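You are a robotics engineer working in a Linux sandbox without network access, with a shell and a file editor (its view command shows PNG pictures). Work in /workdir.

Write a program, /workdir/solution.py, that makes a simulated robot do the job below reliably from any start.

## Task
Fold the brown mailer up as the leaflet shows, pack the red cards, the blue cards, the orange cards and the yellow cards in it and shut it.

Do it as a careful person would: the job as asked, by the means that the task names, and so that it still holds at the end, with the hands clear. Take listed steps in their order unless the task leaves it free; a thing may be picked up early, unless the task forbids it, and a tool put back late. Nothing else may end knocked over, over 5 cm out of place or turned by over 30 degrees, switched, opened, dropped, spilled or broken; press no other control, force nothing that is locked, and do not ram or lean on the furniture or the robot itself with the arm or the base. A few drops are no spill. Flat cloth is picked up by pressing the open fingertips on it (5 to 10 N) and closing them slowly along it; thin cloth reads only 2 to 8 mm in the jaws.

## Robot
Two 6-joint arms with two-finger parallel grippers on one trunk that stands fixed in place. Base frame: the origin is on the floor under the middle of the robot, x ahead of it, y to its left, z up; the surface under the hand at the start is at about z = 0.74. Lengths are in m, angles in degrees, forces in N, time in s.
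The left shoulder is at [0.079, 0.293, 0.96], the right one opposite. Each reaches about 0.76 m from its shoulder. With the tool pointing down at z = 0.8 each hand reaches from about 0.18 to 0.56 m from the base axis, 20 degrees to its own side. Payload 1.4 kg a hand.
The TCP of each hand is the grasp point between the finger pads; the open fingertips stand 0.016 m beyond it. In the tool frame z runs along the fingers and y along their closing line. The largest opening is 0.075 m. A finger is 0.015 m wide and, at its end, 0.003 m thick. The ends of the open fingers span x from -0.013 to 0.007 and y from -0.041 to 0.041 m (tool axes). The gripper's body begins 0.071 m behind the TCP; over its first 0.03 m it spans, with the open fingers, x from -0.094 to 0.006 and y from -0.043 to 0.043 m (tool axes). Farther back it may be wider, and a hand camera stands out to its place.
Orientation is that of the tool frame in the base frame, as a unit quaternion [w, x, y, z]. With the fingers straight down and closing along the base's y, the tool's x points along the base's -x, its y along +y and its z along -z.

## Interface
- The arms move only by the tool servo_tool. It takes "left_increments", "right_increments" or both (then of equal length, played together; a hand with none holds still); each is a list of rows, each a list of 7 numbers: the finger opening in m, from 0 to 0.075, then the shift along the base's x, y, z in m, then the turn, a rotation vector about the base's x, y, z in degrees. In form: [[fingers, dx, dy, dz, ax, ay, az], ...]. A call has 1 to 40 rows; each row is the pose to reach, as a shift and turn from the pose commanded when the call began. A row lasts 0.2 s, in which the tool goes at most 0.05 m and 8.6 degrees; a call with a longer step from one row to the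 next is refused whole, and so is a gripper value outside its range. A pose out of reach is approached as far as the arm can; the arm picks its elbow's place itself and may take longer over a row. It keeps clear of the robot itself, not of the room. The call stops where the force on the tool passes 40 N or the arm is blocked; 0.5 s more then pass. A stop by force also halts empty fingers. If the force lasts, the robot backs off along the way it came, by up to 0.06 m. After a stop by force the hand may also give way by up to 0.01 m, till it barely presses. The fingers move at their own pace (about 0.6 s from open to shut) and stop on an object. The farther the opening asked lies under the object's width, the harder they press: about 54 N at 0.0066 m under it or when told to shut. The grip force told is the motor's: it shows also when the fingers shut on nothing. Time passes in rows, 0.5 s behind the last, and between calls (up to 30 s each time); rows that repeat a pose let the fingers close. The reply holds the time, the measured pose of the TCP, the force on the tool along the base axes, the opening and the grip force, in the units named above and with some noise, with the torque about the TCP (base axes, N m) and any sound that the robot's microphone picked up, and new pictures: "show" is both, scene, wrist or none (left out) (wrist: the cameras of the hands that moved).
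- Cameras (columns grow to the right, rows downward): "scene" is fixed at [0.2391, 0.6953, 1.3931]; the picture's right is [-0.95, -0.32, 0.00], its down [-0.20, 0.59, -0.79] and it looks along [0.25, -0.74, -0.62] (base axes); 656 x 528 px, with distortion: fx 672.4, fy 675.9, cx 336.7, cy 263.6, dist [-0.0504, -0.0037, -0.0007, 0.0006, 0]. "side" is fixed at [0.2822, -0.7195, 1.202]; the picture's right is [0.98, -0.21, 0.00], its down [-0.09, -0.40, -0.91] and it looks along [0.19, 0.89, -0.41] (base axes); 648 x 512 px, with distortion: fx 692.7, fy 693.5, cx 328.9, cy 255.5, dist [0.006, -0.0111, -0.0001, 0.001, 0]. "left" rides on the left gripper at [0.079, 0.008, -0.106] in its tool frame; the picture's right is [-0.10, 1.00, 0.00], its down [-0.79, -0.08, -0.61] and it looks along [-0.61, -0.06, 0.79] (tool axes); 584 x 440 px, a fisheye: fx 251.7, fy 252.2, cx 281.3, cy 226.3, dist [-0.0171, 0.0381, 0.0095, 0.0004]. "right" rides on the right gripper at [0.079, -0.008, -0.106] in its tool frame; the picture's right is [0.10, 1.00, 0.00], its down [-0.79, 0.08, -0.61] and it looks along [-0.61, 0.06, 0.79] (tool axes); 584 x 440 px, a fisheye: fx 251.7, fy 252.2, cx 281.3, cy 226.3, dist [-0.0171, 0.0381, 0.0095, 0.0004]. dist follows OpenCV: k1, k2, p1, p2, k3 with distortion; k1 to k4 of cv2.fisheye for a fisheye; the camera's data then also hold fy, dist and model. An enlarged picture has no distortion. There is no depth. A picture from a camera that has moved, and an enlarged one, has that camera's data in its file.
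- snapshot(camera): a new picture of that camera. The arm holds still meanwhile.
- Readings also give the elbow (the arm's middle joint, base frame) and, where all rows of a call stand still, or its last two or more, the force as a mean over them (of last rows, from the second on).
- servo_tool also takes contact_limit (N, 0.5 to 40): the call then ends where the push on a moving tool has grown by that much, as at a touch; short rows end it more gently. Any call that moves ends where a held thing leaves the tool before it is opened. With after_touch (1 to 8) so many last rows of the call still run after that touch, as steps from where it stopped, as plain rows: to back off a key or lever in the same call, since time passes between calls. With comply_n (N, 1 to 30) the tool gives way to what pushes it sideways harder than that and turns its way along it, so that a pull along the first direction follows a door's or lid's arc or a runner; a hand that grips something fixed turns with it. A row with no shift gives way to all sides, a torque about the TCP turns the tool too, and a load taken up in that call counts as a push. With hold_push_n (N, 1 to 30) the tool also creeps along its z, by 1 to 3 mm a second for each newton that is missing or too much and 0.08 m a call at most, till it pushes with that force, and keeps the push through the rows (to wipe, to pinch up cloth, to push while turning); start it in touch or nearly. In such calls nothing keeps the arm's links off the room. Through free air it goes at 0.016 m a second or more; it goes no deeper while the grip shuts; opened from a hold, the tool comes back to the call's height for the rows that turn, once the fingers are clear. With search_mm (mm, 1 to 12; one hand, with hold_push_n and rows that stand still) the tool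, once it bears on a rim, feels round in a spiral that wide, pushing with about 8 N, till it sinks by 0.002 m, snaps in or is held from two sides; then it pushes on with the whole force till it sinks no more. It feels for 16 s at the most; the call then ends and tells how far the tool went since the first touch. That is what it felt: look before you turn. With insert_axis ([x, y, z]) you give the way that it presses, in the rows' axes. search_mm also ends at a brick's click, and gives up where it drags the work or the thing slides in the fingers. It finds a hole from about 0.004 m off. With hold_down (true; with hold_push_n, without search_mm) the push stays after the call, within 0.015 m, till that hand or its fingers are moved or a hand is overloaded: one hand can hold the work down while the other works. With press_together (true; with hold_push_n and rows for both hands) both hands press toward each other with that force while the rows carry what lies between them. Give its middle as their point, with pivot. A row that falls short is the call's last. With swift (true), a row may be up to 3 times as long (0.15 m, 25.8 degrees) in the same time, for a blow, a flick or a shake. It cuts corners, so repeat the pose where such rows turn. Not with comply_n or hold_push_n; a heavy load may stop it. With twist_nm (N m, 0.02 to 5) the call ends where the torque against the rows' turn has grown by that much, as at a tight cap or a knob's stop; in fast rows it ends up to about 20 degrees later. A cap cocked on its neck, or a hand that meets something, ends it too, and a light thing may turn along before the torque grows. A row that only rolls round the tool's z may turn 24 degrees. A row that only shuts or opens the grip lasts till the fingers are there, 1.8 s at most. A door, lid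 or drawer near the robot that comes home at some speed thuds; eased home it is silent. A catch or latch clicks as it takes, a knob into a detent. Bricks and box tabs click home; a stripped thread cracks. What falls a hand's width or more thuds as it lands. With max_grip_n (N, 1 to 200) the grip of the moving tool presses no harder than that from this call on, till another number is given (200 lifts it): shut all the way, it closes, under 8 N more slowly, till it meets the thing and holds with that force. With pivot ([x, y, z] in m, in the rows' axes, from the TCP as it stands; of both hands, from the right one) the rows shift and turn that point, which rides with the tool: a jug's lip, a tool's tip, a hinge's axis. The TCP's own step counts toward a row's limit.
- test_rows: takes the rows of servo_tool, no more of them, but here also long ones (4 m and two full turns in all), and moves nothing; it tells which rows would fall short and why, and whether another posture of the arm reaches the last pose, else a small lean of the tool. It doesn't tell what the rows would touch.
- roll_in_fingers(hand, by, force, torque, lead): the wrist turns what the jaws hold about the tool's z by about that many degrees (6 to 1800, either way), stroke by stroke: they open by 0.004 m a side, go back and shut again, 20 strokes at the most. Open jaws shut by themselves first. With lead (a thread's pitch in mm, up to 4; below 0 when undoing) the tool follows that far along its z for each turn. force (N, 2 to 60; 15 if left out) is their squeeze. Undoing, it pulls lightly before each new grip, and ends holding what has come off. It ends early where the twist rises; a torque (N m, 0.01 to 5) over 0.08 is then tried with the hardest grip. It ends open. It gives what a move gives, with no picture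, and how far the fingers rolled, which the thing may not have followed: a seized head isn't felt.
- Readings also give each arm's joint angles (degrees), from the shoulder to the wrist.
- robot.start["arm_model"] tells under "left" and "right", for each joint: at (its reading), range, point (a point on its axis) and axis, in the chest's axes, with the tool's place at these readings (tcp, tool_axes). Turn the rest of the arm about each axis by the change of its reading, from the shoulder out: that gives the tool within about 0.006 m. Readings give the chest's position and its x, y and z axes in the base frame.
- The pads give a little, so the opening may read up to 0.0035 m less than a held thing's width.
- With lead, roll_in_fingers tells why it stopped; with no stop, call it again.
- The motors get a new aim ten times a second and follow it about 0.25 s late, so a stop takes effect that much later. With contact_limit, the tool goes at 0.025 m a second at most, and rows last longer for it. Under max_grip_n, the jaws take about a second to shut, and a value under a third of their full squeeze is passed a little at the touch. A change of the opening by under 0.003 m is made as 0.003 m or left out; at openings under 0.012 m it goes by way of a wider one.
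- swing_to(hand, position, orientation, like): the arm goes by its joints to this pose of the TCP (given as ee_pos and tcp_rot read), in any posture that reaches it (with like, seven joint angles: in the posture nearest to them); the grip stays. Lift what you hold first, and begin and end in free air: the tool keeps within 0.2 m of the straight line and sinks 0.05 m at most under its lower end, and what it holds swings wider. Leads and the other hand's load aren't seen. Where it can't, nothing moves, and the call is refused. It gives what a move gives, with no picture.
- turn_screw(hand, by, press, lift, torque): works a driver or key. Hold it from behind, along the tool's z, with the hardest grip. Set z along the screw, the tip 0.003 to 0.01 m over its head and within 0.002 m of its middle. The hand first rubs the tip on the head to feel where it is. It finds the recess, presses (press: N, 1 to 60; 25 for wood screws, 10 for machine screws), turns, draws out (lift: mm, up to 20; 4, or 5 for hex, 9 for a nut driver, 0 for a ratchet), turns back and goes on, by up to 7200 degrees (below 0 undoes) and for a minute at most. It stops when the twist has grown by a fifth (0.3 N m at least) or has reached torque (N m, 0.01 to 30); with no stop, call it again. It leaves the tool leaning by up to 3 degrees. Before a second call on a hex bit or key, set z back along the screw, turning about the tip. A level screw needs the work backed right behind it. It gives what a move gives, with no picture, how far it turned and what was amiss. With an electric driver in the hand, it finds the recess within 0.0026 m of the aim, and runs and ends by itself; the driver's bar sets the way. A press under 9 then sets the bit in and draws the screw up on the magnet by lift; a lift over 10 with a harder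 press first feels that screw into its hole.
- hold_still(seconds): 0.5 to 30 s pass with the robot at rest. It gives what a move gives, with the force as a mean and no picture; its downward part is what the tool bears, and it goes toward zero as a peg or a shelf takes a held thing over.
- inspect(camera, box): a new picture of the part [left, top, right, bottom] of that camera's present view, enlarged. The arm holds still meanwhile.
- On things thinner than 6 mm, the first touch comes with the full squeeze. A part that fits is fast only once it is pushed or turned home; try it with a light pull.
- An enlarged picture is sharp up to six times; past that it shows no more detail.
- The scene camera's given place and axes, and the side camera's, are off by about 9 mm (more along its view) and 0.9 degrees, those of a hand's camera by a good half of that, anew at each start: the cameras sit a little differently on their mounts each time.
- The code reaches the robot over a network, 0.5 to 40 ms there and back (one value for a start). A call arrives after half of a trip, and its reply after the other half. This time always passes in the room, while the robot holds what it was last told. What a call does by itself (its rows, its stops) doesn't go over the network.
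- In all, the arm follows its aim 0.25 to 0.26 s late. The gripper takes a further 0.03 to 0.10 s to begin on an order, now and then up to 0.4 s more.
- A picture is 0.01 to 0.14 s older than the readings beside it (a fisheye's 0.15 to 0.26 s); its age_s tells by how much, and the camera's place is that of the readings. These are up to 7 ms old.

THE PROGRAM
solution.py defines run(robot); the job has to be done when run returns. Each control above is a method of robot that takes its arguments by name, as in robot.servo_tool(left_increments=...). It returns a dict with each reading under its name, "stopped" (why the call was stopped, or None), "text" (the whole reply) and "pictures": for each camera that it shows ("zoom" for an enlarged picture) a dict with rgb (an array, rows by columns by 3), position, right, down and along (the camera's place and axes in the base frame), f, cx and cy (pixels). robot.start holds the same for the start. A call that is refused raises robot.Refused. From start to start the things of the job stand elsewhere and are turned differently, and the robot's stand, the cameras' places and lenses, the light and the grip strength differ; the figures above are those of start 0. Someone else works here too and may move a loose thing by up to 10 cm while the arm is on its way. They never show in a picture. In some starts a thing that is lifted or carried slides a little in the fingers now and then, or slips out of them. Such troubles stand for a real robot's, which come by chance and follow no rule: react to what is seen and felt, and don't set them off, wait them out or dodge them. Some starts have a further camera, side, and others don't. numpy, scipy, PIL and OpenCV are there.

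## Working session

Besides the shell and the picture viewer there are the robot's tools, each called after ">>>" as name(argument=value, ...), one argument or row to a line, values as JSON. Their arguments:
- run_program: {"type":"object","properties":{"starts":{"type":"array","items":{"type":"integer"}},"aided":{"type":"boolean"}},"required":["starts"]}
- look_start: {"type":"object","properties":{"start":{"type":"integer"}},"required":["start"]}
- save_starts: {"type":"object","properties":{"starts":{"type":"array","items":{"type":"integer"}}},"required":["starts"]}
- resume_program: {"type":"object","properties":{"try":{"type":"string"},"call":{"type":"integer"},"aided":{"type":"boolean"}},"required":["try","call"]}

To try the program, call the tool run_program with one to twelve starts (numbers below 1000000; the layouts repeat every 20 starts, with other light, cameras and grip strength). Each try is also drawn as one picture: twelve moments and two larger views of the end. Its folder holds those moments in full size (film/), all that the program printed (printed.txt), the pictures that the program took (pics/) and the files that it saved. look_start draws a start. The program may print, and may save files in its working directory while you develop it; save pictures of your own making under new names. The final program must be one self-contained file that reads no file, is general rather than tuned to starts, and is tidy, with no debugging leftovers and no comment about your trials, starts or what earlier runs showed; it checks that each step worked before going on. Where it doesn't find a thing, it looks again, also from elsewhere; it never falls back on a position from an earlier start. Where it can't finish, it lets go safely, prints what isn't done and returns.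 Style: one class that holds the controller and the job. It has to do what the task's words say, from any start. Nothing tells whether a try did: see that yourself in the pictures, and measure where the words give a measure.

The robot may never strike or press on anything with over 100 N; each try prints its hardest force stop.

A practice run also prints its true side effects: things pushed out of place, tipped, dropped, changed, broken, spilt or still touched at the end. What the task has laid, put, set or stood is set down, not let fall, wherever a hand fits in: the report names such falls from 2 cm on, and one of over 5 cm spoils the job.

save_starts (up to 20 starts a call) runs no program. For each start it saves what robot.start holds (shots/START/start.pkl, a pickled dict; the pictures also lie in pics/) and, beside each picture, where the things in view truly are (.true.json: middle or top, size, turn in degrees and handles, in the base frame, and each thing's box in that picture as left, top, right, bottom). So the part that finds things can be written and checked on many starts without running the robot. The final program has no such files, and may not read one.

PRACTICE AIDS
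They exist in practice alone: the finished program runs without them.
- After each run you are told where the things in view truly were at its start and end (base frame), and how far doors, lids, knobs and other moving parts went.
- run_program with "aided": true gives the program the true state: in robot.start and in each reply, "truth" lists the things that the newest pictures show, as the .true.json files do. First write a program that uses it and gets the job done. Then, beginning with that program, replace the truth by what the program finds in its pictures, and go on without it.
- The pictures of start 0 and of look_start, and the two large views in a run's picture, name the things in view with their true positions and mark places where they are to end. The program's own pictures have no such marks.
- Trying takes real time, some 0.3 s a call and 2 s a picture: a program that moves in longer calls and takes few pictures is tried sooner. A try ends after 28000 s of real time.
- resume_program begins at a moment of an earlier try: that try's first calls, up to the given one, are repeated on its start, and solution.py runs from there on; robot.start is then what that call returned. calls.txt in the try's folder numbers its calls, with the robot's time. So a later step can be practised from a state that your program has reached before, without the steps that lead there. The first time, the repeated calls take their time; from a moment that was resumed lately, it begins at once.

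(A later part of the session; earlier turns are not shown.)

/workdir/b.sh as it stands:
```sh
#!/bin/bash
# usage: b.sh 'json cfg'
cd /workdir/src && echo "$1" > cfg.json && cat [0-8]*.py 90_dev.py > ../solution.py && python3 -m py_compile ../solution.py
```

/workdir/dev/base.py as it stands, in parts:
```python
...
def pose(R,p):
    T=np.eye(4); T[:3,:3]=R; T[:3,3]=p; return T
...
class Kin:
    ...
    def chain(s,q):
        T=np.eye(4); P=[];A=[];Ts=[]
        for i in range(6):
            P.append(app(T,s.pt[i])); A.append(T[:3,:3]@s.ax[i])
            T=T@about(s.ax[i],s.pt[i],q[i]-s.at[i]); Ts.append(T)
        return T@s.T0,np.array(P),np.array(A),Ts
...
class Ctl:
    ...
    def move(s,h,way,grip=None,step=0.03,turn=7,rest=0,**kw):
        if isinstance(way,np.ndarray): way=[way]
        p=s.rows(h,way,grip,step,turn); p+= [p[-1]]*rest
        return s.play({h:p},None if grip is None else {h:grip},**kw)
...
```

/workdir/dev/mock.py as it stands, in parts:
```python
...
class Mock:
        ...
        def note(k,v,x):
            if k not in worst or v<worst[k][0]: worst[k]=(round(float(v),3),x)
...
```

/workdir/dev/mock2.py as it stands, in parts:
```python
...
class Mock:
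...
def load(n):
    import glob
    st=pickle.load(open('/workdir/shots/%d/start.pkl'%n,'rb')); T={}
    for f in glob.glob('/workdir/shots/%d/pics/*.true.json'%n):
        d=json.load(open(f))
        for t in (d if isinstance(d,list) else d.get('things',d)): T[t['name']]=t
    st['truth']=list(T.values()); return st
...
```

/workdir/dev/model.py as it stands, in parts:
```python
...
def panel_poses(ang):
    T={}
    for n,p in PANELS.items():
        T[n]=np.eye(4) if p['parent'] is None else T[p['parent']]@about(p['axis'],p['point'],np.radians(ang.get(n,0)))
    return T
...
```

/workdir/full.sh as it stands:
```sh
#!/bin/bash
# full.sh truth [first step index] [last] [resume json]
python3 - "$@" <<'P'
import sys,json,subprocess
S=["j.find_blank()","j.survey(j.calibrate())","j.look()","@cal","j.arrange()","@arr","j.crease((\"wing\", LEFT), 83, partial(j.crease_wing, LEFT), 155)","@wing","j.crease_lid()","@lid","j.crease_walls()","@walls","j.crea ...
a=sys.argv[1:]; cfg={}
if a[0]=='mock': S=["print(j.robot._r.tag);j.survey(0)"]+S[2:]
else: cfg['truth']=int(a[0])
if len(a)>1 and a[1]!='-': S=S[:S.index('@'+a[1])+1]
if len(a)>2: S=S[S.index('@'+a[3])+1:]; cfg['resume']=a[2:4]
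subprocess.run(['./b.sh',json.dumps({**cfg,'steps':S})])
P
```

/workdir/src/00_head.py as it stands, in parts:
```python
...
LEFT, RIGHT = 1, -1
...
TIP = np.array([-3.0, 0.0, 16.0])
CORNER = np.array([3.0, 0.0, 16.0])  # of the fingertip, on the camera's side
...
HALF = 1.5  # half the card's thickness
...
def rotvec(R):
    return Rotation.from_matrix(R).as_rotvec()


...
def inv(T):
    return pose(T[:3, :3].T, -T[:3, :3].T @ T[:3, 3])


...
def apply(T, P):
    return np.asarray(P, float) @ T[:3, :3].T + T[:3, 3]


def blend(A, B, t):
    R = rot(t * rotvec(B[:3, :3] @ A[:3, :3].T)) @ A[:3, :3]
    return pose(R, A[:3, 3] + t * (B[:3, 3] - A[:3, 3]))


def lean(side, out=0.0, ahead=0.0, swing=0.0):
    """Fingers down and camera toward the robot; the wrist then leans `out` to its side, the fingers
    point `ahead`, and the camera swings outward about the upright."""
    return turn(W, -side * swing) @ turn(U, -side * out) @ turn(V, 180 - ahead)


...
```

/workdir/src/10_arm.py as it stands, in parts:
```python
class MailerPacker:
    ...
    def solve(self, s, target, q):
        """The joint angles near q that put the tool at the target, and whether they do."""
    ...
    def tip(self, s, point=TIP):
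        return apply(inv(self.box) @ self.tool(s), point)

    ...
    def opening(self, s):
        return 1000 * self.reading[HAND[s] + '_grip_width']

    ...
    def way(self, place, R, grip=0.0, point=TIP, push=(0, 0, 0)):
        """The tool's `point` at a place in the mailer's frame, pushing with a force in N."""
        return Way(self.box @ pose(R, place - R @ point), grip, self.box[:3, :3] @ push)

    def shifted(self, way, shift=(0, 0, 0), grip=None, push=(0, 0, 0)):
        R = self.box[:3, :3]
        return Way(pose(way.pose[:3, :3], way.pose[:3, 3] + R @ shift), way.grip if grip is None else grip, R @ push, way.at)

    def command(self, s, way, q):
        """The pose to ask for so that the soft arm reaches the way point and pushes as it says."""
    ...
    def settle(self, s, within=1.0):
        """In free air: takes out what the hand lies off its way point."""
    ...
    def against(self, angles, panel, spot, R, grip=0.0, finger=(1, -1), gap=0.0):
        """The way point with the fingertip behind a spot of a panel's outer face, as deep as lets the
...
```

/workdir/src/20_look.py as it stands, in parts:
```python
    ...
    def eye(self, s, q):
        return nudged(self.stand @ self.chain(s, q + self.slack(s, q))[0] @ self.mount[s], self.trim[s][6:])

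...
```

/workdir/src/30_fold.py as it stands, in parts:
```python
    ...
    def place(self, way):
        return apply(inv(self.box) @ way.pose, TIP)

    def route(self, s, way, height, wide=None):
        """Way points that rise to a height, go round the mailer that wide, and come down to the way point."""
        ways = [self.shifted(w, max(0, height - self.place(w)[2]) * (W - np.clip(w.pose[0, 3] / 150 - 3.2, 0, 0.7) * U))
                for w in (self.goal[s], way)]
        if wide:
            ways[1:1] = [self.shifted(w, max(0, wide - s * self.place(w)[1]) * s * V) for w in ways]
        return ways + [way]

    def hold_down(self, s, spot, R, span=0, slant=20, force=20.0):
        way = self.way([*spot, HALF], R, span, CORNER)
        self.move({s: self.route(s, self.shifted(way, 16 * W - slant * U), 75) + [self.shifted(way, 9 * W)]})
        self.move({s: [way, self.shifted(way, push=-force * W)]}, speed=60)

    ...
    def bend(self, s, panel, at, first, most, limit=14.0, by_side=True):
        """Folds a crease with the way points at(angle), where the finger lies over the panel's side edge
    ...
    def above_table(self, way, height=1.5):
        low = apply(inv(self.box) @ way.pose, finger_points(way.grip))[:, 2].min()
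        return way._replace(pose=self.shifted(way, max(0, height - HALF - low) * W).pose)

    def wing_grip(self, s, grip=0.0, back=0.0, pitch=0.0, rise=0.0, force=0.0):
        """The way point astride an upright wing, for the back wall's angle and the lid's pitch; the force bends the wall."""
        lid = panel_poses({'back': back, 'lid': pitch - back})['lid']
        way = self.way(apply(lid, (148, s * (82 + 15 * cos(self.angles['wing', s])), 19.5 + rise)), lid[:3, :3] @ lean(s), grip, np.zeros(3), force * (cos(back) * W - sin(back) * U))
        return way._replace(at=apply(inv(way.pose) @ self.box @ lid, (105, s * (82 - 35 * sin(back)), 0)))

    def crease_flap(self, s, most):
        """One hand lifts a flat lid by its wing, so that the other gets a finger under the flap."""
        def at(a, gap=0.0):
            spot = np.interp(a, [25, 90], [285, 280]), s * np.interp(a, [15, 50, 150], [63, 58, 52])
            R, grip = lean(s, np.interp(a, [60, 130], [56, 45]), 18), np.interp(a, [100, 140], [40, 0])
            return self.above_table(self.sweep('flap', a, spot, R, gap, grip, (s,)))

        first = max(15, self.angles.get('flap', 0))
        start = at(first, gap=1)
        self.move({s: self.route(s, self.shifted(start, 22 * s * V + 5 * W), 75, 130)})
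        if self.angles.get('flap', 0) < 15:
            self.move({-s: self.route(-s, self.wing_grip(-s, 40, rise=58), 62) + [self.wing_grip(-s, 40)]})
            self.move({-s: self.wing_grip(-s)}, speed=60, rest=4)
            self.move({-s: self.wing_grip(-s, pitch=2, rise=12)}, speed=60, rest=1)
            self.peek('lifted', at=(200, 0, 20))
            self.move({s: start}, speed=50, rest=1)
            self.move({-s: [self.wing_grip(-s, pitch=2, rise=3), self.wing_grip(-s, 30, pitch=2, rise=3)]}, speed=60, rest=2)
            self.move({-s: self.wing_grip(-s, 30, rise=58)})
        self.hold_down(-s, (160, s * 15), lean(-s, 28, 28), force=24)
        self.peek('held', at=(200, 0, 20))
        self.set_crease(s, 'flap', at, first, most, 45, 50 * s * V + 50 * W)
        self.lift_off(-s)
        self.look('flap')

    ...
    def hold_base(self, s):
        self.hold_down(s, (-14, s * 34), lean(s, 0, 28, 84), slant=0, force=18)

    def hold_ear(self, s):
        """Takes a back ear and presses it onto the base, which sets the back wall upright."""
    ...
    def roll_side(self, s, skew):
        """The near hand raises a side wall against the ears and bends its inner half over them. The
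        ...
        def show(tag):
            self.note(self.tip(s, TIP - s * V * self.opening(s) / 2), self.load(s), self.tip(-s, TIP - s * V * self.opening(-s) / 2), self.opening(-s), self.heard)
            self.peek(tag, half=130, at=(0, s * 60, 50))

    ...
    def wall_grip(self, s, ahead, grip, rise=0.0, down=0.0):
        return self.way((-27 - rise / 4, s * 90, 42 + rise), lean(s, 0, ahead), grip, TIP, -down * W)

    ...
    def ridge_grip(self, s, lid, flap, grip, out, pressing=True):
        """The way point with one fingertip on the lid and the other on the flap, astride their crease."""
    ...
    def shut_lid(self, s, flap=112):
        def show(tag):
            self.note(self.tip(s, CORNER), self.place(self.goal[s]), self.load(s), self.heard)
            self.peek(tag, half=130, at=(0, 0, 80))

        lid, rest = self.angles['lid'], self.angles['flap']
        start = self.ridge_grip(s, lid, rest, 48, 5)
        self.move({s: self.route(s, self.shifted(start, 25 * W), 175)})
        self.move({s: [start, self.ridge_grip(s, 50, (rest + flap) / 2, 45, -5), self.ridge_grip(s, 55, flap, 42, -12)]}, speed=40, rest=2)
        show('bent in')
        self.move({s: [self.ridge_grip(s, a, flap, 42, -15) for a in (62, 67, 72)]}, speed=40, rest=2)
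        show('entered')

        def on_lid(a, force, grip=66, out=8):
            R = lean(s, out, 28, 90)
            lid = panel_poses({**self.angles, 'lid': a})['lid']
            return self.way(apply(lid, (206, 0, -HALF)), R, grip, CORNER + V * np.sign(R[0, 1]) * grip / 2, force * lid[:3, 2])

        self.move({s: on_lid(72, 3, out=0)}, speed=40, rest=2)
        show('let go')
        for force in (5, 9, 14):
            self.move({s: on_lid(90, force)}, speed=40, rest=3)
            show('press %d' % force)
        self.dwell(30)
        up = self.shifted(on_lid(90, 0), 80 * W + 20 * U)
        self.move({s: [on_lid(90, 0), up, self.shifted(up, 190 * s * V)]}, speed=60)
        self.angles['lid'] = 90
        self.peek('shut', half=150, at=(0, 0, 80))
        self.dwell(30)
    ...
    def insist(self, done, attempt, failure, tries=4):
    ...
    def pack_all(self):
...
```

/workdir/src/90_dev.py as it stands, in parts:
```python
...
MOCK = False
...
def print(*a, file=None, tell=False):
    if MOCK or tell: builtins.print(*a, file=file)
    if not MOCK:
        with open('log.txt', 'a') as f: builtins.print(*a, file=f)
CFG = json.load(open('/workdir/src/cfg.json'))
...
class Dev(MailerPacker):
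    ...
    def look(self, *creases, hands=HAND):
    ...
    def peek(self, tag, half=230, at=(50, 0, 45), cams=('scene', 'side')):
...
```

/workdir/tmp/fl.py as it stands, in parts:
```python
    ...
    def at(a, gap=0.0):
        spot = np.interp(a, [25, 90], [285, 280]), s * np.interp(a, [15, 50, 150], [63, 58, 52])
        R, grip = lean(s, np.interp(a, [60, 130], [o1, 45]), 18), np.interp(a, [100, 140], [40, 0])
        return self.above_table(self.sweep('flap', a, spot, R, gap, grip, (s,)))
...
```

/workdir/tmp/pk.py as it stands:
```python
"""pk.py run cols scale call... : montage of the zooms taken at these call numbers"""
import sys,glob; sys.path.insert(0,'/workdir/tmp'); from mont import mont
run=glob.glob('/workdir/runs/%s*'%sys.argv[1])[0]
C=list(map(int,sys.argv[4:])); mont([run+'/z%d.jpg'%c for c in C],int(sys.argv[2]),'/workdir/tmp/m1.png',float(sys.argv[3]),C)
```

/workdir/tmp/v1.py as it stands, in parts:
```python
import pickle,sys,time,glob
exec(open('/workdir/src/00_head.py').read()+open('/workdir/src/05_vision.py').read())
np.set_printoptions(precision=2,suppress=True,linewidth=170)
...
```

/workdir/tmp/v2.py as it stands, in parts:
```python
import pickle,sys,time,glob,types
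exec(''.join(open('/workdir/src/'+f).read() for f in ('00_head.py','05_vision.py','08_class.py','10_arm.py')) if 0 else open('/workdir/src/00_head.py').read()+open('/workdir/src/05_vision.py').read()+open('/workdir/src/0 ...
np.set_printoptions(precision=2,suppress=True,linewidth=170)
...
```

```bash
cd /workdir && cat > tmp/ed.py <<'E'
def sub(f,a,b,n=1):
    f={'F':'30_fold','A':'10_arm','P':'25_pack','L':'20_look','D':'90_dev','V':'05_vision','H':'00_head','C':'08_class'}.get(f,f); f='/workdir/src/%s.py'%f
    s=open(f).read(); assert s.count(a)>=1,(f,a); assert n==0 or s.count(a)==1,('many',a); open(f,'w').write(s.replace(a,b))
def between(f,a,b,new):
    f={'F':'30_fold','A':'10_arm','P':'25_pack','L':'20_look','D':'90_dev','V':'05_vision','H':'00_head','C':'08_class'}.get(f,f); f='/workdir/src/%s.py'%f
    s=open(f).read(); assert s.count(a)==1,(s.count(a),a); i=s.index(a); k=s.index(b,i+1) if b else len(s); open(f,'w').write(s[:i]+new+s[k:])
E
python3 - <<'E'
import sys; sys.path.insert(0,'tmp'); from ed import *
sub('F',"lean(s, np.interp(a, [60, 130], [56, 45]), 18), np.interp(a, [100, 140], [40, 0])","lean(s, np.interp(a, [50, 130], [62, 45]), 18), np.interp(a, [100, 140], [40, 0])")
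sub('F',"np.interp(a, [15, 50, 150], [63, 58, 52])","np.interp(a, [15, 50, 150], [60, 57, 52])")
between('F',"            self.move({-s: self.wing_grip(-s, pitch=2, rise=12)}","        self.peek('held'","""            self.move({-s: self.wing_grip(-s, pitch=2.5, rise=15)}, speed=60, rest=1)
            self.peek('lifted', at=(200, 0, 20))
            self.move({s: start}, speed=50, rest=1)
            self.peek('under', at=(200, 0, 20))
            self.move({-s: [self.wing_grip(-s, grip, pitch=2, rise=9) for grip in (0, 30)]}, speed=60, rest=2)
            self.peek('freed', at=(200, 0, 20))
            self.move({-s: self.wing_grip(-s, 30, rise=62)})
        self.hold_down(-s, (197, s * 15), lean(-s, 28, 28), slant=0, force=26)
""")
between('F',"        self.move({s: [self.ridge_grip(s, a, flap, 42, -15) for a in (62, 67, 72)]}","        for force in (5, 9, 14):","""        self.move({s: [self.ridge_grip(s, a, flap, 42, -15) for a in (62, 67, 72)] + [self.ridge_grip(s, 78, flap - 5, 42, -13)]}, speed=40, rest=2)
        show('entered')

        def on_lid(a, force, out=8):
            R = lean(s, out, 28, 90)
            lid = panel_poses({**self.angles, 'lid': a})['lid']
            return self.way(apply(lid, (212, 0, -HALF)), R, 42, CORNER + V * np.sign(R[0, 1]) * 21, force * lid[:3, 2])

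        self.move({s: on_lid(80, 4, 0)}, speed=40, rest=2)
        show('let go')
""")
E
./full.sh 1 lid 089_start1 wing; sed -i 's/"j.crease_lid()"/"j.crease_flap(RIGHT,112)"/' src/cfg.json; cat src/cfg.json
```

```text
{"truth": 1, "resume": ["089_start1", "wing"], "steps": ["j.crease_flap(RIGHT,112)", "@lid"]}
```

>>> resume_program(
  try="089_start1",
  call=196,
  aided=true,
)

```text
start 1: the program ran to its end; ended at 338 s after 43 calls; force stops 0; side effects: none; picture: runs/090_start1/film.png
truly, at the start (base frame, m): brown mailer middle [0.238, -0.001, 0.741], turned -107.0 degrees; red cards middle [0.454, 0.152, 0.749], turned 26.0 degrees; brown mailer inside top [0.242, -0.002, 0.743], turned -107.0 degrees; blue cards middle [0.455, -0.247, 0.749], turned -8.0 degrees; orange cards middle [0.562, 0.211, 0.749], turned 115.0 degrees; yellow cards middle [0.541, -0.224, 0.749], turned 65.0 degrees; brown mailer left inner wall middle [0.291, 0.178, 0.741], turned to 0.0 degrees (shut 90.0, open 0.0); brown mailer left wall top middle [0.282, 0.148, 0.741], turned to 0.0 degrees (shut 90.0, open 0.0); brown mailer left back ear middle [0.359, 0.087, 0.741], turned to 0.0 degrees (shut 90.0, open 0.0); brown mailer left outer wall middle [0.273, 0.117, 0.741], turned to 0.0 degrees (shut 90.0, open 0.0); brown mailer left lid wing middle [0.446, 0.045, 0.741], turned to 0.0 degrees (shut 90.0, open 0.0); brown mailer right back ear middle [0.292, -0.14, 0.741], turned to 0.0 degrees (shut 90.0, open 0.0); brown mailer left front ear middle [0.184, 0.139, 0.741], turned to -0.0 degrees (shut 90.0, open 0.0); brown mailer right lid wing middle [0.386, -0.153, 0.741], turned to 0.0 degrees (shut 90.0, open 0.0); brown mailer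 right outer wall middle [0.203, -0.118, 0.741], turned to 0.0 degrees (shut 90.0, open 0.0); brown mailer back wall middle [0.327, -0.027, 0.741], turned to -0.0 degrees (shut 90.0, open 0.0)
truly, at the end (base frame, m): brown mailer middle [0.288, -0.005, 0.742], turned -90.0 degrees; red cards middle [0.661, 0.217, 0.749], turned 90.0 degrees; brown mailer inside top [0.292, -0.005, 0.743], turned -90.0 degrees; blue cards middle [0.575, -0.321, 0.749], turned -90.0 degrees; orange cards middle [0.562, 0.211, 0.749], turned 115.0 degrees; yellow cards middle [0.541, -0.224, 0.749], turned 65.0 degrees; brown mailer left inner wall middle [0.288, 0.182, 0.742], turned to 0.0 degrees (shut 90.0, open 0.0); brown mailer left wall top middle [0.288, 0.15, 0.742], turned to 0.1 degrees (shut 90.0, open 0.0); brown mailer right inner wall middle [0.287, -0.191, 0.742], turned to -0.0 degrees (shut 90.0, open 0.0); brown mailer right wall top middle [0.287, -0.159, 0.742], turned to 0.2 degrees (shut 90.0, open 0.0); brown mailer left outer wall middle [0.288, 0.118, 0.742], turned to 0.4 degrees (shut 90.0, open 0.0); brown mailer right outer wall middle [0.287, -0.127, 0.742], turned to 0.0 degrees (shut 90.0, open 0.0); brown mailer left front ear middle [0.196, 0.114, 0.742], turned to 0.6 degrees (shut 90.0, open 0.0); brown mailer right front ear middle [0.196, -0.123, 0.742], turned to 1.0 degrees (shut 90.0, open 0.0); brown mailer right back ear middle [0.379, -0.123, 0.742], turned to 0.0 degrees (shut 90.0, open 0.0); brown mailer left back ear middle [0.38, 0.114, 0.742], turned to 0.3 degrees (shut 90.0, open 0.0)
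truly, parts that move: brown mailer left inner wall turns from 90 (shut) to 0 (open) degrees: 0 at the start, 0 to 0 on the way, 0 at the end; brown mailer left wall top turns from 90 (shut) to 0 (open) degrees: 0 at the start, 0 to 0.2 on the way, 0.1 at the end; brown mailer left back ear turns from 90 (shut) to 0 (open) degrees: 0 at the start, 0 to 0.3 on the way, 0.3 at the end; brown mailer left outer wall turns from 90 (shut) to 0 (open) degrees: 0 at the start, 0 to 0.4 on the way, 0.4 at the end; brown mailer left lid wing turns from 90 (shut) to 0 (open) degrees: 0 at the start, 0 to 162.8 on the way, 89.1 at the end; brown mailer right back ear turns from 90 (shut) to 0 (open) degrees: 0 at the start, 0 to 0 on the way, 0 at the end; brown mailer left front ear turns from 90 (shut) to 0 (open) degrees: -0 at the start, -0 to 0.6 on the way, 0.6 at the end; brown mailer right lid wing turns from 90 (shut) to 0 (open) degrees: 0 at the start, 0 to 0.1 on the way, 0.1 at the end
END call 239 t 337
```

```bash
cd /workdir; cut -c1-300 $(ls -d runs/* | tail -1)/log.txt; sed -n '/checkpoint ears/,$p' runs/089_start2/log.txt | cut -c1-250; grep "iR\|pinch" runs/089_start2/log.txt | head -12 | cut -c1-200
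```

```text
#202 t276 lifted: wL 89 off [0.1 3.1] 0.4 tilt 2
#205 t278 under:  off [0.1 3.4] 0.3 tilt 2
#208 t280 freed:  off [0.5 2.7] 0.1 tilt 1
#213 t286 held: flap 16 off [0.6 2.2] 0.8 tilt 0
  B flap 22/0.8(3,-3) 27/2.2(1,-3) 29=15/4.1(-1,-3) 32/6.2(-2,-2) 36/8.2(-2,-2) 43=26/9.9(-2,-2) 57/10.3(-1,-1) 77/9.4(-4,-2) 109=120/7.9(-12,-4)
#229 t294 pressed: flap 112 off [0.4 2.3] 0.6 tilt 0
#239 look 0.70 at [281.  -5.] -0 err [ 1.2 -1.2] -0.5 flap 67
== checkpoint lid call 239
END call 239 t 337
== checkpoint ears call 683
ear grip 2.3
  B oR 11/0.2(-0,-2) 21/0.9(-1,-3) 32=21,10,33/1.5(-2,-2) 46/1.2(1,-3) 58/1.4(4,-4) 68=61,7,26/1.5(1,-3) 75/1.2(3,-4) 80/1.4(1,-3) 87=80,6,25/0.8(3,-4)
[ 30.1 -93.7  85.5] [-0.7  0.8 -0.7] [18.9 93.9 21.7] 2.0 []
#707 t1186 risen:  off [-3.1  3.5] -2.3 tilt 0
[ 30.  -74.6  54.3] [-0.  -2.  -8.7] [18.9 93.9 21.6] 2.0 []
#710 t1189 over: iR 66 oR 87 tR 50 off [-3.1  3.6] -2.3 tilt 0
[ 29.7 -75.2  53.4] [ 0.1 -1.8 -8.7] [-16.1 -62.4  77.1] 42.1 []
#713 t1195 above: back 81 iR 71 off [-3.   3.3] -2.2 tilt 0
[ 31.8 -77.1  57.8] [ 0.2 -0.1 -1.5] [-16.7 -65.   38.7] 28.1 []
#717 t1199 down: back 79 beR 89 iR 101 tR 41 off [-3.1  2.2] -2.2 tilt 0
[ 32.3 -77.7  55.8] [-0.  -0.2 -3.2] [-12.  -80.2  39.4] 16.0 []
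#721 t1202 press 3: front 81 iR 115 tR 45 off [-0.9 -1.1] -0.8 tilt 0
[ 31.9 -78.8  51. ] [  0.3  -0.3 -16.3] [-12.  -83.2  39.4] 13.7 []
#724 t1204 press 16: tR 50 off [-0.9 -1.9] -0.8 tilt 0
NOTE 725 ['stopped in row 4 (left hand): the held thing left the tool; the commanded pose is now the measured one']
[ 30.3 -75.7  47.1] [ -0.2  -2.7 -18.8] [-10.8 -86.8  29. ] 12.5 []
#728 t1207 press 20: iR 120 tR 59 off [-6.8  2.2] 3.5 tilt 8
[ 29.  -75.4  44.7] [  0.   -3.2 -24.8] [-10.9 -87.   28.7] 12.9 []
#731 t1208 press 26: iR 116 tR 64 off [-6.8  2. ] 3.5 tilt 8
NOTE 732 ['stopped in row 4 (right hand): the arm was blocked; the commanded pose is now the measured one']
SETBACK 732 j.build_side(RIGHT,1) stopped in row 4 (right hand): the arm was blocked; the commanded pose is now the measured one
END call 732 t 1210
pinch 58.5 45.6 19.8
pinch 59.3 46.4 20.8
pinch 64.0 53.8 29.2
pinch 64.0 56.9 33.8
pinch 65.1 51.9 33.4
#446 look 0.52 at [388. -56.] 2 err [-0.9  0.6] 0.0 iR 13(-1)
#710 t1189 over: iR 66 oR 87 tR 50 off [-3.1  3.6] -2.3 tilt 0
#713 t1195 above: back 81 iR 71 off [-3.   3.3] -2.2 tilt 0
#717 t1199 down: back 79 beR 89 iR 101 tR 41 off [-3.1  2.2] -2.2 tilt 0
#721 t1202 press 3: front 81 iR 115 tR 45 off [-0.9 -1.1] -0.8 tilt 0
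#728 t1207 press 20: iR 120 tR 59 off [-6.8  2.2] 3.5 tilt 8
#731 t1208 press 26: iR 116 tR 64 off [-6.8  2. ] 3.5 tilt 8
```

```bash
cd /workdir && python3 tmp/pk.py 089_start2 5 0.56 706 709 712 716 720 707 710 713 717 721
```

```text
(no output)
```

View /workdir/tmp/m1.png

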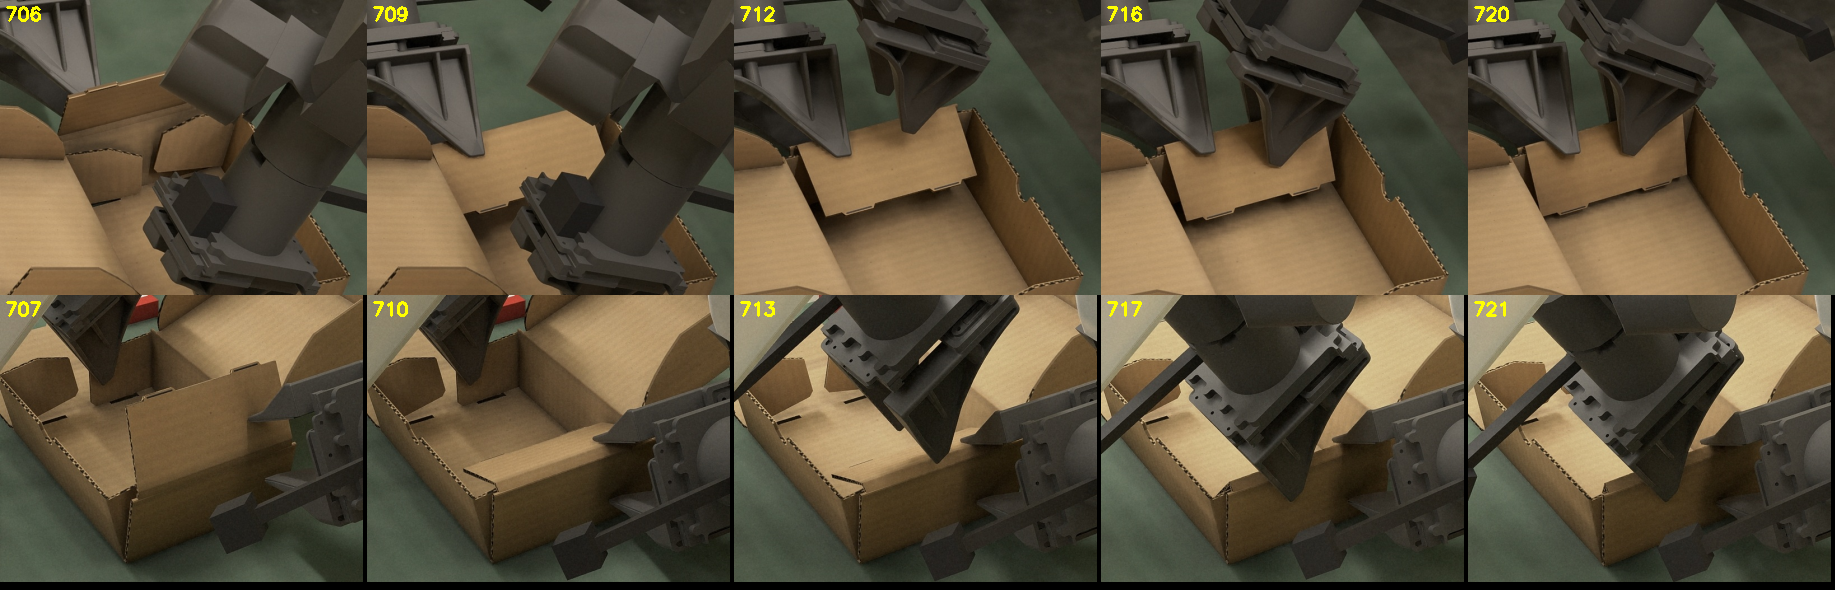

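```bash
cd /workdir && grep -h "blocked" runs/*/printed.txt | cut -c1-120 | sort | uniq -c | head; tail -3 runs/089_start2/calls.txt | cut -c1-300; ./full.sh mock; cat > tmp/bl.py <<'E'
import sys; sys.argv=['x']; sys.path.insert(0,'/workdir/dev')
from mock2 import *
m=Mock(load(3),3); j=MailerPacker(m); self=j
def ik(s,T):
    q=m.q[s]; A=j.chain(s,q)[0]
    for t in np.linspace(0,1,8): q,ok=j.solve(s,blend(A,T,t),q)
    return q
for x,y,s in ((404,-16,-1),(388,-56,-1),(404,-16,1),(388,-56,1),(400,70,-1),(400,70,1)):
  j.box=pose(np.eye(3),[x,y,741.5])
  for down in (26,31):
    w=self.way((32, s * 78, 56), lean(s, 61, 9), 42, TIP - s * V * 21, -down * W)._replace(at=TIP - s * V * 21 - 12 * W)
    q=ik(s,w.pose); T,_=j.command(s,w,q); D=inv(w.pose)@T; lim=j.arm[s]['range']; qc=j.drive[s][0]
    print(x,y,s,down,'%.0f mm %.1f deg'%(np.linalg.norm(D[:3,3]),np.degrees(np.linalg.norm(rotvec(D[:3,:3])))),np.degrees(qc-q),np.degrees(np.minimum(qc-lim[:,0],lim[:,1]-qc)))
E
python3 tmp/bl.py
```

```text
      1 140 NOTE 141 ['stopped in row 4 (right hand): the arm was blocked (hand on something outside); the commanded pose is now
      1 158 NOTE 159 ['stopped in row 2 (right hand): the arm was blocked (hand on something outside); the commanded pose is now
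      1 55 36 {'speed': 12, 'angle': 36, 'ratio': 0.5} NOTE 220 ['stopped in row 27 (right hand): the arm was blocked (hand on s
      1 NOTE 128 ['stopped in row 4 (right hand): the arm was blocked (hand on something outside); the commanded pose is now the
      1 NOTE 133 ['stopped in row 4 (right hand): the arm was blocked (hand on something outside); the commanded pose is now the
      1 NOTE 144 ['stopped in row 4 (right hand): the arm was blocked (hand on something outside); the commanded pose is now the
      1 NOTE 204 ['stopped in row 16 (right hand): the arm was blocked; the commanded pose is now the measured one']
      1 NOTE 217 ['stopped in row 16 (right hand): the arm was blocked; the commanded pose is now the measured one']
      1 NOTE 23 ['stopped in row 7 (left hand): the arm was blocked (hand on something outside); the commanded pose is now the m
      1 NOTE 67 ['stopped in row 7 (left hand): the arm was blocked (hand on something outside); the commanded pose is now the m
730 1208.3 s inspect
731 1208.4 s inspect
732 1209.8 s servo_tool
404 -16 -1 26 118 mm 23.2 deg [ 0.   6.9  3.3  4.4 20.3 -5.2] [152.8  64.7  59.8  87.4  50.4  98.8]
404 -16 -1 31 142 mm 28.2 deg [ 0.   8.2  4.   5.2 24.2 -6.2] [152.8  63.3  59.2  86.6  54.3  99.8]
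388 -56 -1 26 105 mm 22.3 deg [ 0.   6.3  2.8  0.5 21.5 -5.2] [146.9  66.9  58.5  82.4  49.4 109.6]
388 -56 -1 31 130 mm 27.2 deg [ 0.   7.5  3.3  0.6 25.6 -6.2] [146.9  65.6  57.9  82.3  53.6 110.5]
404 -16 1 26 126 mm 24.1 deg [ 0.   7.2  3.6  7.2 19.1 -5.2] [157.5  64.   58.7  84.   51.4  91.2]
404 -16 1 31 151 mm 29.3 deg [ 0.   8.6  4.3  8.6 22.8 -6.2] [157.5  62.6  58.   85.3  55.   92.2]
388 -56 1 26 129 mm 25.1 deg [ 0.   7.4  3.9 10.6 17.2 -5.2] [157.3  64.6  54.5  77.2  53.1  82.6]
388 -56 1 31 160 mm 31.0 deg [ 0.   8.9  4.6 12.7 20.6 -6.2] [157.3  63.1  53.7  79.2  56.5  83.6]
400 70 -1 26 139 mm 26.2 deg [ 0.   7.8  4.1 11.4 16.8 -5.2] [155.8  62.3  58.3  78.7  53.6  80.8]
400 70 -1 31 170 mm 31.9 deg [ 0.   9.3  4.9 13.6 20.  -6.2] [155.8  60.8  57.5  80.9  56.9  81.8]
400 70 1 26 105 mm 22.1 deg [ 0.   6.4  2.8 -0.9 21.7 -5.2] [144.9  64.7  63.4  77.4  49.2 113.5]
400 70 1 31 132 mm 27.0 deg [ 0.   7.6  3.3 -1.1 25.9 -6.2] [144.9  63.5  62.9  77.5  53.3 114.5]
```

```bash
cd /workdir && python3 - <<'E'
import sys; sys.path.insert(0,'tmp'); from ed import *
between('F',"    def roll_side(self, s, skew):","    def wall_grip(",'''    def on_wall(self, s, down):
        """The way point with the upper finger pressing on a side wall's top, and the lower one beside the wall."""
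        pad = TIP - s * V * 21
        return self.way((32, s * 78, 56), lean(s, 61, 9), 42, pad, -down * W)._replace(at=pad - 12 * W)

    def show(self, s, tag):
        self.note(self.tip(s, TIP - s * V * self.opening(s) / 2), self.load(s), self.tip(-s, TIP - s * V * self.opening(-s) / 2), self.opening(-s), self.heard)
        self.peek(tag, half=130, at=(0, s * 60, 50))

    def raise_side(self, s):
        """Swings a side wall up against the ears, and bends its top over them."""
        outer, inner, skew = ('outer', s), ('inner', s), 0 if self.locked else 0.2

        def behind(angle, top, inward=0.0, down=0.0):
            shape = {outer: angle, ('top', s): top, inner: self.angles[inner] + min(angle, 5)}
            spot = np.interp(angle, [30, 90], [0, 30]), s * np.interp(angle, [0, 30, 70], [208, 194, 170])
            R = lean(s, np.interp(angle, [20, 80], [44, 59]), 8)
            way = self.above_table(self.against(shape, inner, spot, R, np.interp(angle, [60, 90], [0, 48]), (-s,)), 2)
            return self.shifted(way, push=inward * (skew * U - s * V) - down * W)

        if self.angles.get(outer, 0) < 25:
            self.move({s: self.route(s, self.shifted(behind(0, 0), 18 * s * V + 6 * W), 85, 200) + [self.shifted(behind(0, 0), 12 * s * V)]})
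            self.settle(s)
            self.bend(s, outer, lambda a: behind(a, min(a, 6)), 0, 84, 7, by_side=False)
            over = [behind(90, *stage) for stage in ((15, 7, 4), (30, 6.5, 9.5), (50, 3, 13), (70, 1, 14))]
        else:
            self.move({s: self.route(s, self.shifted(self.on_wall(s, 0), 55 * s * V + 10 * W), 85, 200)})
            over = [self.shifted(self.on_wall(s, 0), 12 * W - 4 * s * V, push=-2 * s * V)]
        self.show(s, 'risen')
        self.move({s: over + [self.on_wall(s, 14)]}, speed=40, rest=1)
        self.angles.update({outer: 70, ('top', s): 50, inner: 70})
        self.show(s, 'over')

    def latch_side(self, s):
        """The far hand leaves its hold and pinches the side wall flat; the near hand presses the tabs
        into their slots. Tells whether they clicked."""
        def astride(v, w, down=0.0, gap=0.0):
            grip = 94.8 - v + gap
            return self.way((-16, s * v, w), lean(s, 0, 34), grip, TIP - s * V * grip / 2, -down * W)

        loose, self.heard = self.shifted(self.goal[-s]), []
        free = loose._replace(grip=30) if self.place(loose)[2] > 10 else loose
        rise = (85 - self.place(loose)[2]) * W
        self.move({-s: [loose, loose, free, free, self.shifted(free, 15 * W), self.shifted(free, rise), astride(20, 85, gap=-30), astride(62, 76, gap=10)]}, speed=80)
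        self.show(s, 'above')
        self.settle(-s)
        self.move({-s: [astride(62, 50, 2, 8), astride(63, 38, 6, 3), astride(65, 24, 4, 1), astride(68, 9, 3, 1)],
                   s: [self.on_wall(s, down) for down in (14, 14, 8, 4)]}, speed=40, rest=1)
        for down in (9, 15, 21):
            if self.tip(-s)[2] > 16:
                self.show(s, 'stuck')
                self.move({-s: astride(66, 9, down, 2)}, speed=40, rest=2)
        self.show(s, 'down')
        self.move({-s: [astride(68, 9, 3, 1), astride(76, 8, 1), astride(85.8, 8)], s: self.on_wall(s, 1)}, speed=30)
        for rest in (3, 10, 30):
            for force, grip in ((3, 0), (16, 0), (20, 12), (25, 12), (29, 12)):
                self.move({s: self.on_wall(s, force), -s: self.goal[-s]._replace(grip=grip)}, speed=60, rest=rest)
                self.show(s, 'press %d' % force)
                if len(self.heard) > 1 or CFG.get('fail', 0) and force == 16 and CFG.pop('fail'):
                    return bool(self.heard)
        return bool(self.heard)

    def build_side(self, s):
        if self.locked:
            self.hold_base(-s)
        else:
            self.hold_ear(-s)
        self.raise_side(s)
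        latched = self.latch_side(s) or MOCK
        free = self.shifted(self.goal[-s], grip=30 if latched else 60)
        self.move({-s: free, s: self.on_wall(s, 6)}, speed=100, rest=3, max_grip_n=200)
        self.move({-s: [self.shifted(free, 70 * W - 16 * U), self.shifted(free, 75 * W - 16 * U - 120 * s * V)]}, speed=80)
        loose = self.on_wall(s, 0)
        self.move({s: [loose, loose, self.shifted(loose, 9 * W + 8 * s * V), self.shifted(loose, 25 * W + 70 * s * V)]}, speed=80)
        walls = 'front', 'back', *((name, s) for name in ('outer', 'top', 'inner', 'front ear', 'back ear'))
        if latched:
            self.locked.update(dict.fromkeys(walls, 90))
            self.angles.update(self.locked)
        self.look(*(name for name in walls if name not in self.locked), 'lid')

''')
between('F',"    def build_side(self, s, first):","    def pack_all(",'''    def build_sides(self, sides=(RIGHT, LEFT)):
        for s in sides:
            self.insist(lambda: ('outer', s) in self.locked, lambda _: self.build_side(s), 'a side wall does not latch')

''')
E
sed -i 's/j.build_side(RIGHT,1)/j.build_sides([RIGHT])/; s/j.build_side(LEFT,0)/j.build_sides([LEFT])/' full.sh; ./full.sh 1 side2 089_start2 ears
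```

```text
(no output)
```

>>> resume_program(
  try="089_start2",
  call=683,
  aided=true,
)

```text
start 2: the program ran to its end; ended at 1502 s after 255 calls; force stops 0; side effects: none; picture: runs/091_start2/film.png
truly, at the start (base frame, m): brown mailer middle [0.369, -0.036, 0.741], turned -103.0 degrees; red cards middle [0.499, 0.14, 0.749], turned 0.0 degrees; brown mailer inside top [0.373, -0.036, 0.743], turned -103.0 degrees; blue cards middle [0.459, -0.262, 0.749], turned 19.0 degrees; orange cards middle [0.571, 0.119, 0.749], turned -159.0 degrees; yellow cards middle [0.593, -0.269, 0.749], turned 106.0 degrees; brown mailer right outer wall middle [0.343, -0.155, 0.741], turned to 0.0 degrees (shut 90.0, open 0.0); brown mailer right wall top middle [0.335, -0.187, 0.741], turned to 0.0 degrees (shut 90.0, open 0.0); brown mailer right inner wall middle [0.329, -0.218, 0.741], turned to 0.0 degrees (shut 90.0, open 0.0); brown mailer right back ear middle [0.433, -0.171, 0.741], turned to 0.0 degrees (shut 90.0, open 0.0); brown mailer right front ear middle [0.254, -0.131, 0.741], turned to -0.0 degrees (shut 90.0, open 0.0); brown mailer back wall middle [0.46, -0.056, 0.741], turned to -0.0 degrees (shut 90.0, open 0.0); brown mailer right lid wing middle [0.528, -0.177, 0.741], turned to 0.0 degrees (shut 90.0, open 0.0); brown mailer front wall middle [0.279, -0.015, 0.741], turned to 0.0 degrees (shut 90.0, open 0.0); brown mailer lid middle [0.549, -0.076, 0.741], turned to -0.0 degrees (shut 90.0, open 0.0); pink ticket roll middle [0.356, -0.408, 0.755], turned -40.0 degrees
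truly, at the end (base frame, m): brown mailer middle [0.414, 0.041, 0.749], turned -105.0 degrees; red cards middle [0.508, 0.184, 0.749], turned 0.0 degrees; brown mailer inside top [0.418, 0.04, 0.751], turned -105.0 degrees; blue cards middle [0.433, -0.346, 0.749], turned 106.0 degrees; orange cards middle [0.571, 0.119, 0.749], turned -159.0 degrees; yellow cards middle [0.593, -0.269, 0.749], turned 106.0 degrees; brown mailer left back ear middle [0.481, 0.115, 0.792], turned to 85.9 degrees (shut 90.0, open 0.0); brown mailer left front ear middle [0.4, 0.136, 0.787], turned to 88.0 degrees (shut 90.0, open 0.0); brown mailer left lid wing middle [0.576, 0.076, 0.829], turned to 89.8 degrees (shut 90.0, open 0.0); brown mailer left outer wall middle [0.445, 0.159, 0.759], turned to 0.5 degrees (shut 90.0, open 0.0); brown mailer left wall top middle [0.454, 0.19, 0.762], turned to 0.2 degrees (shut 90.0, open 0.0); brown mailer left inner wall middle [0.462, 0.22, 0.771], turned to 12.5 degrees (shut 90.0, open 0.0); brown mailer back wall middle [0.484, 0.02, 0.777], turned to 71.2 degrees (shut 90.0, open 0.0); brown mailer front wall middle [0.349, 0.056, 0.778], turned to 84.6 degrees (shut 90.0, open 0.0); brown mailer lid middle [0.553, 0.0, 0.801], turned to -73.5 degrees (shut 90.0, open 0.0); brown mailer right lid wing middle [0.535, -0.08, 0.816], turned to 95.6 degrees (shut 90.0, open 0.0)
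truly, parts that move: brown mailer right outer wall turns from 90 (shut) to 0 (open) degrees: 0 at the start, -0.1 to 90.5 on the way, 27.6 at the end; brown mailer right wall top turns from 90 (shut) to 0 (open) degrees: 0 at the start, -0.6 to 70 on the way, 40 at the end; brown mailer right inner wall turns from 90 (shut) to 0 (open) degrees: 0 at the start, -0.1 to 121.3 on the way, 71 at the end; brown mailer right back ear turns from 90 (shut) to 0 (open) degrees: 0 at the start, -4 to 158 on the way, 75.6 at the end; brown mailer right front ear turns from 90 (shut) to 0 (open) degrees: -0 at the start, -14.6 to 156.2 on the way, 88.4 at the end; brown mailer back wall turns from 90 (shut) to 0 (open) degrees: -0 at the start, -0.1 to 136.6 on the way, 71.2 at the end; brown mailer right lid wing turns from 90 (shut) to 0 (open) degrees: 0 at the start, 0 to 161.2 on the way, 95.6 at the end; brown mailer front wall turns from 90 (shut) to 0 (open) degrees: 0 at the start, 0 to 141.7 on the way, 84.6 at the end
SETBACK 938 j.build_sides([RIGHT]) the mailer is not to be seen
END call 938 t 1502
```

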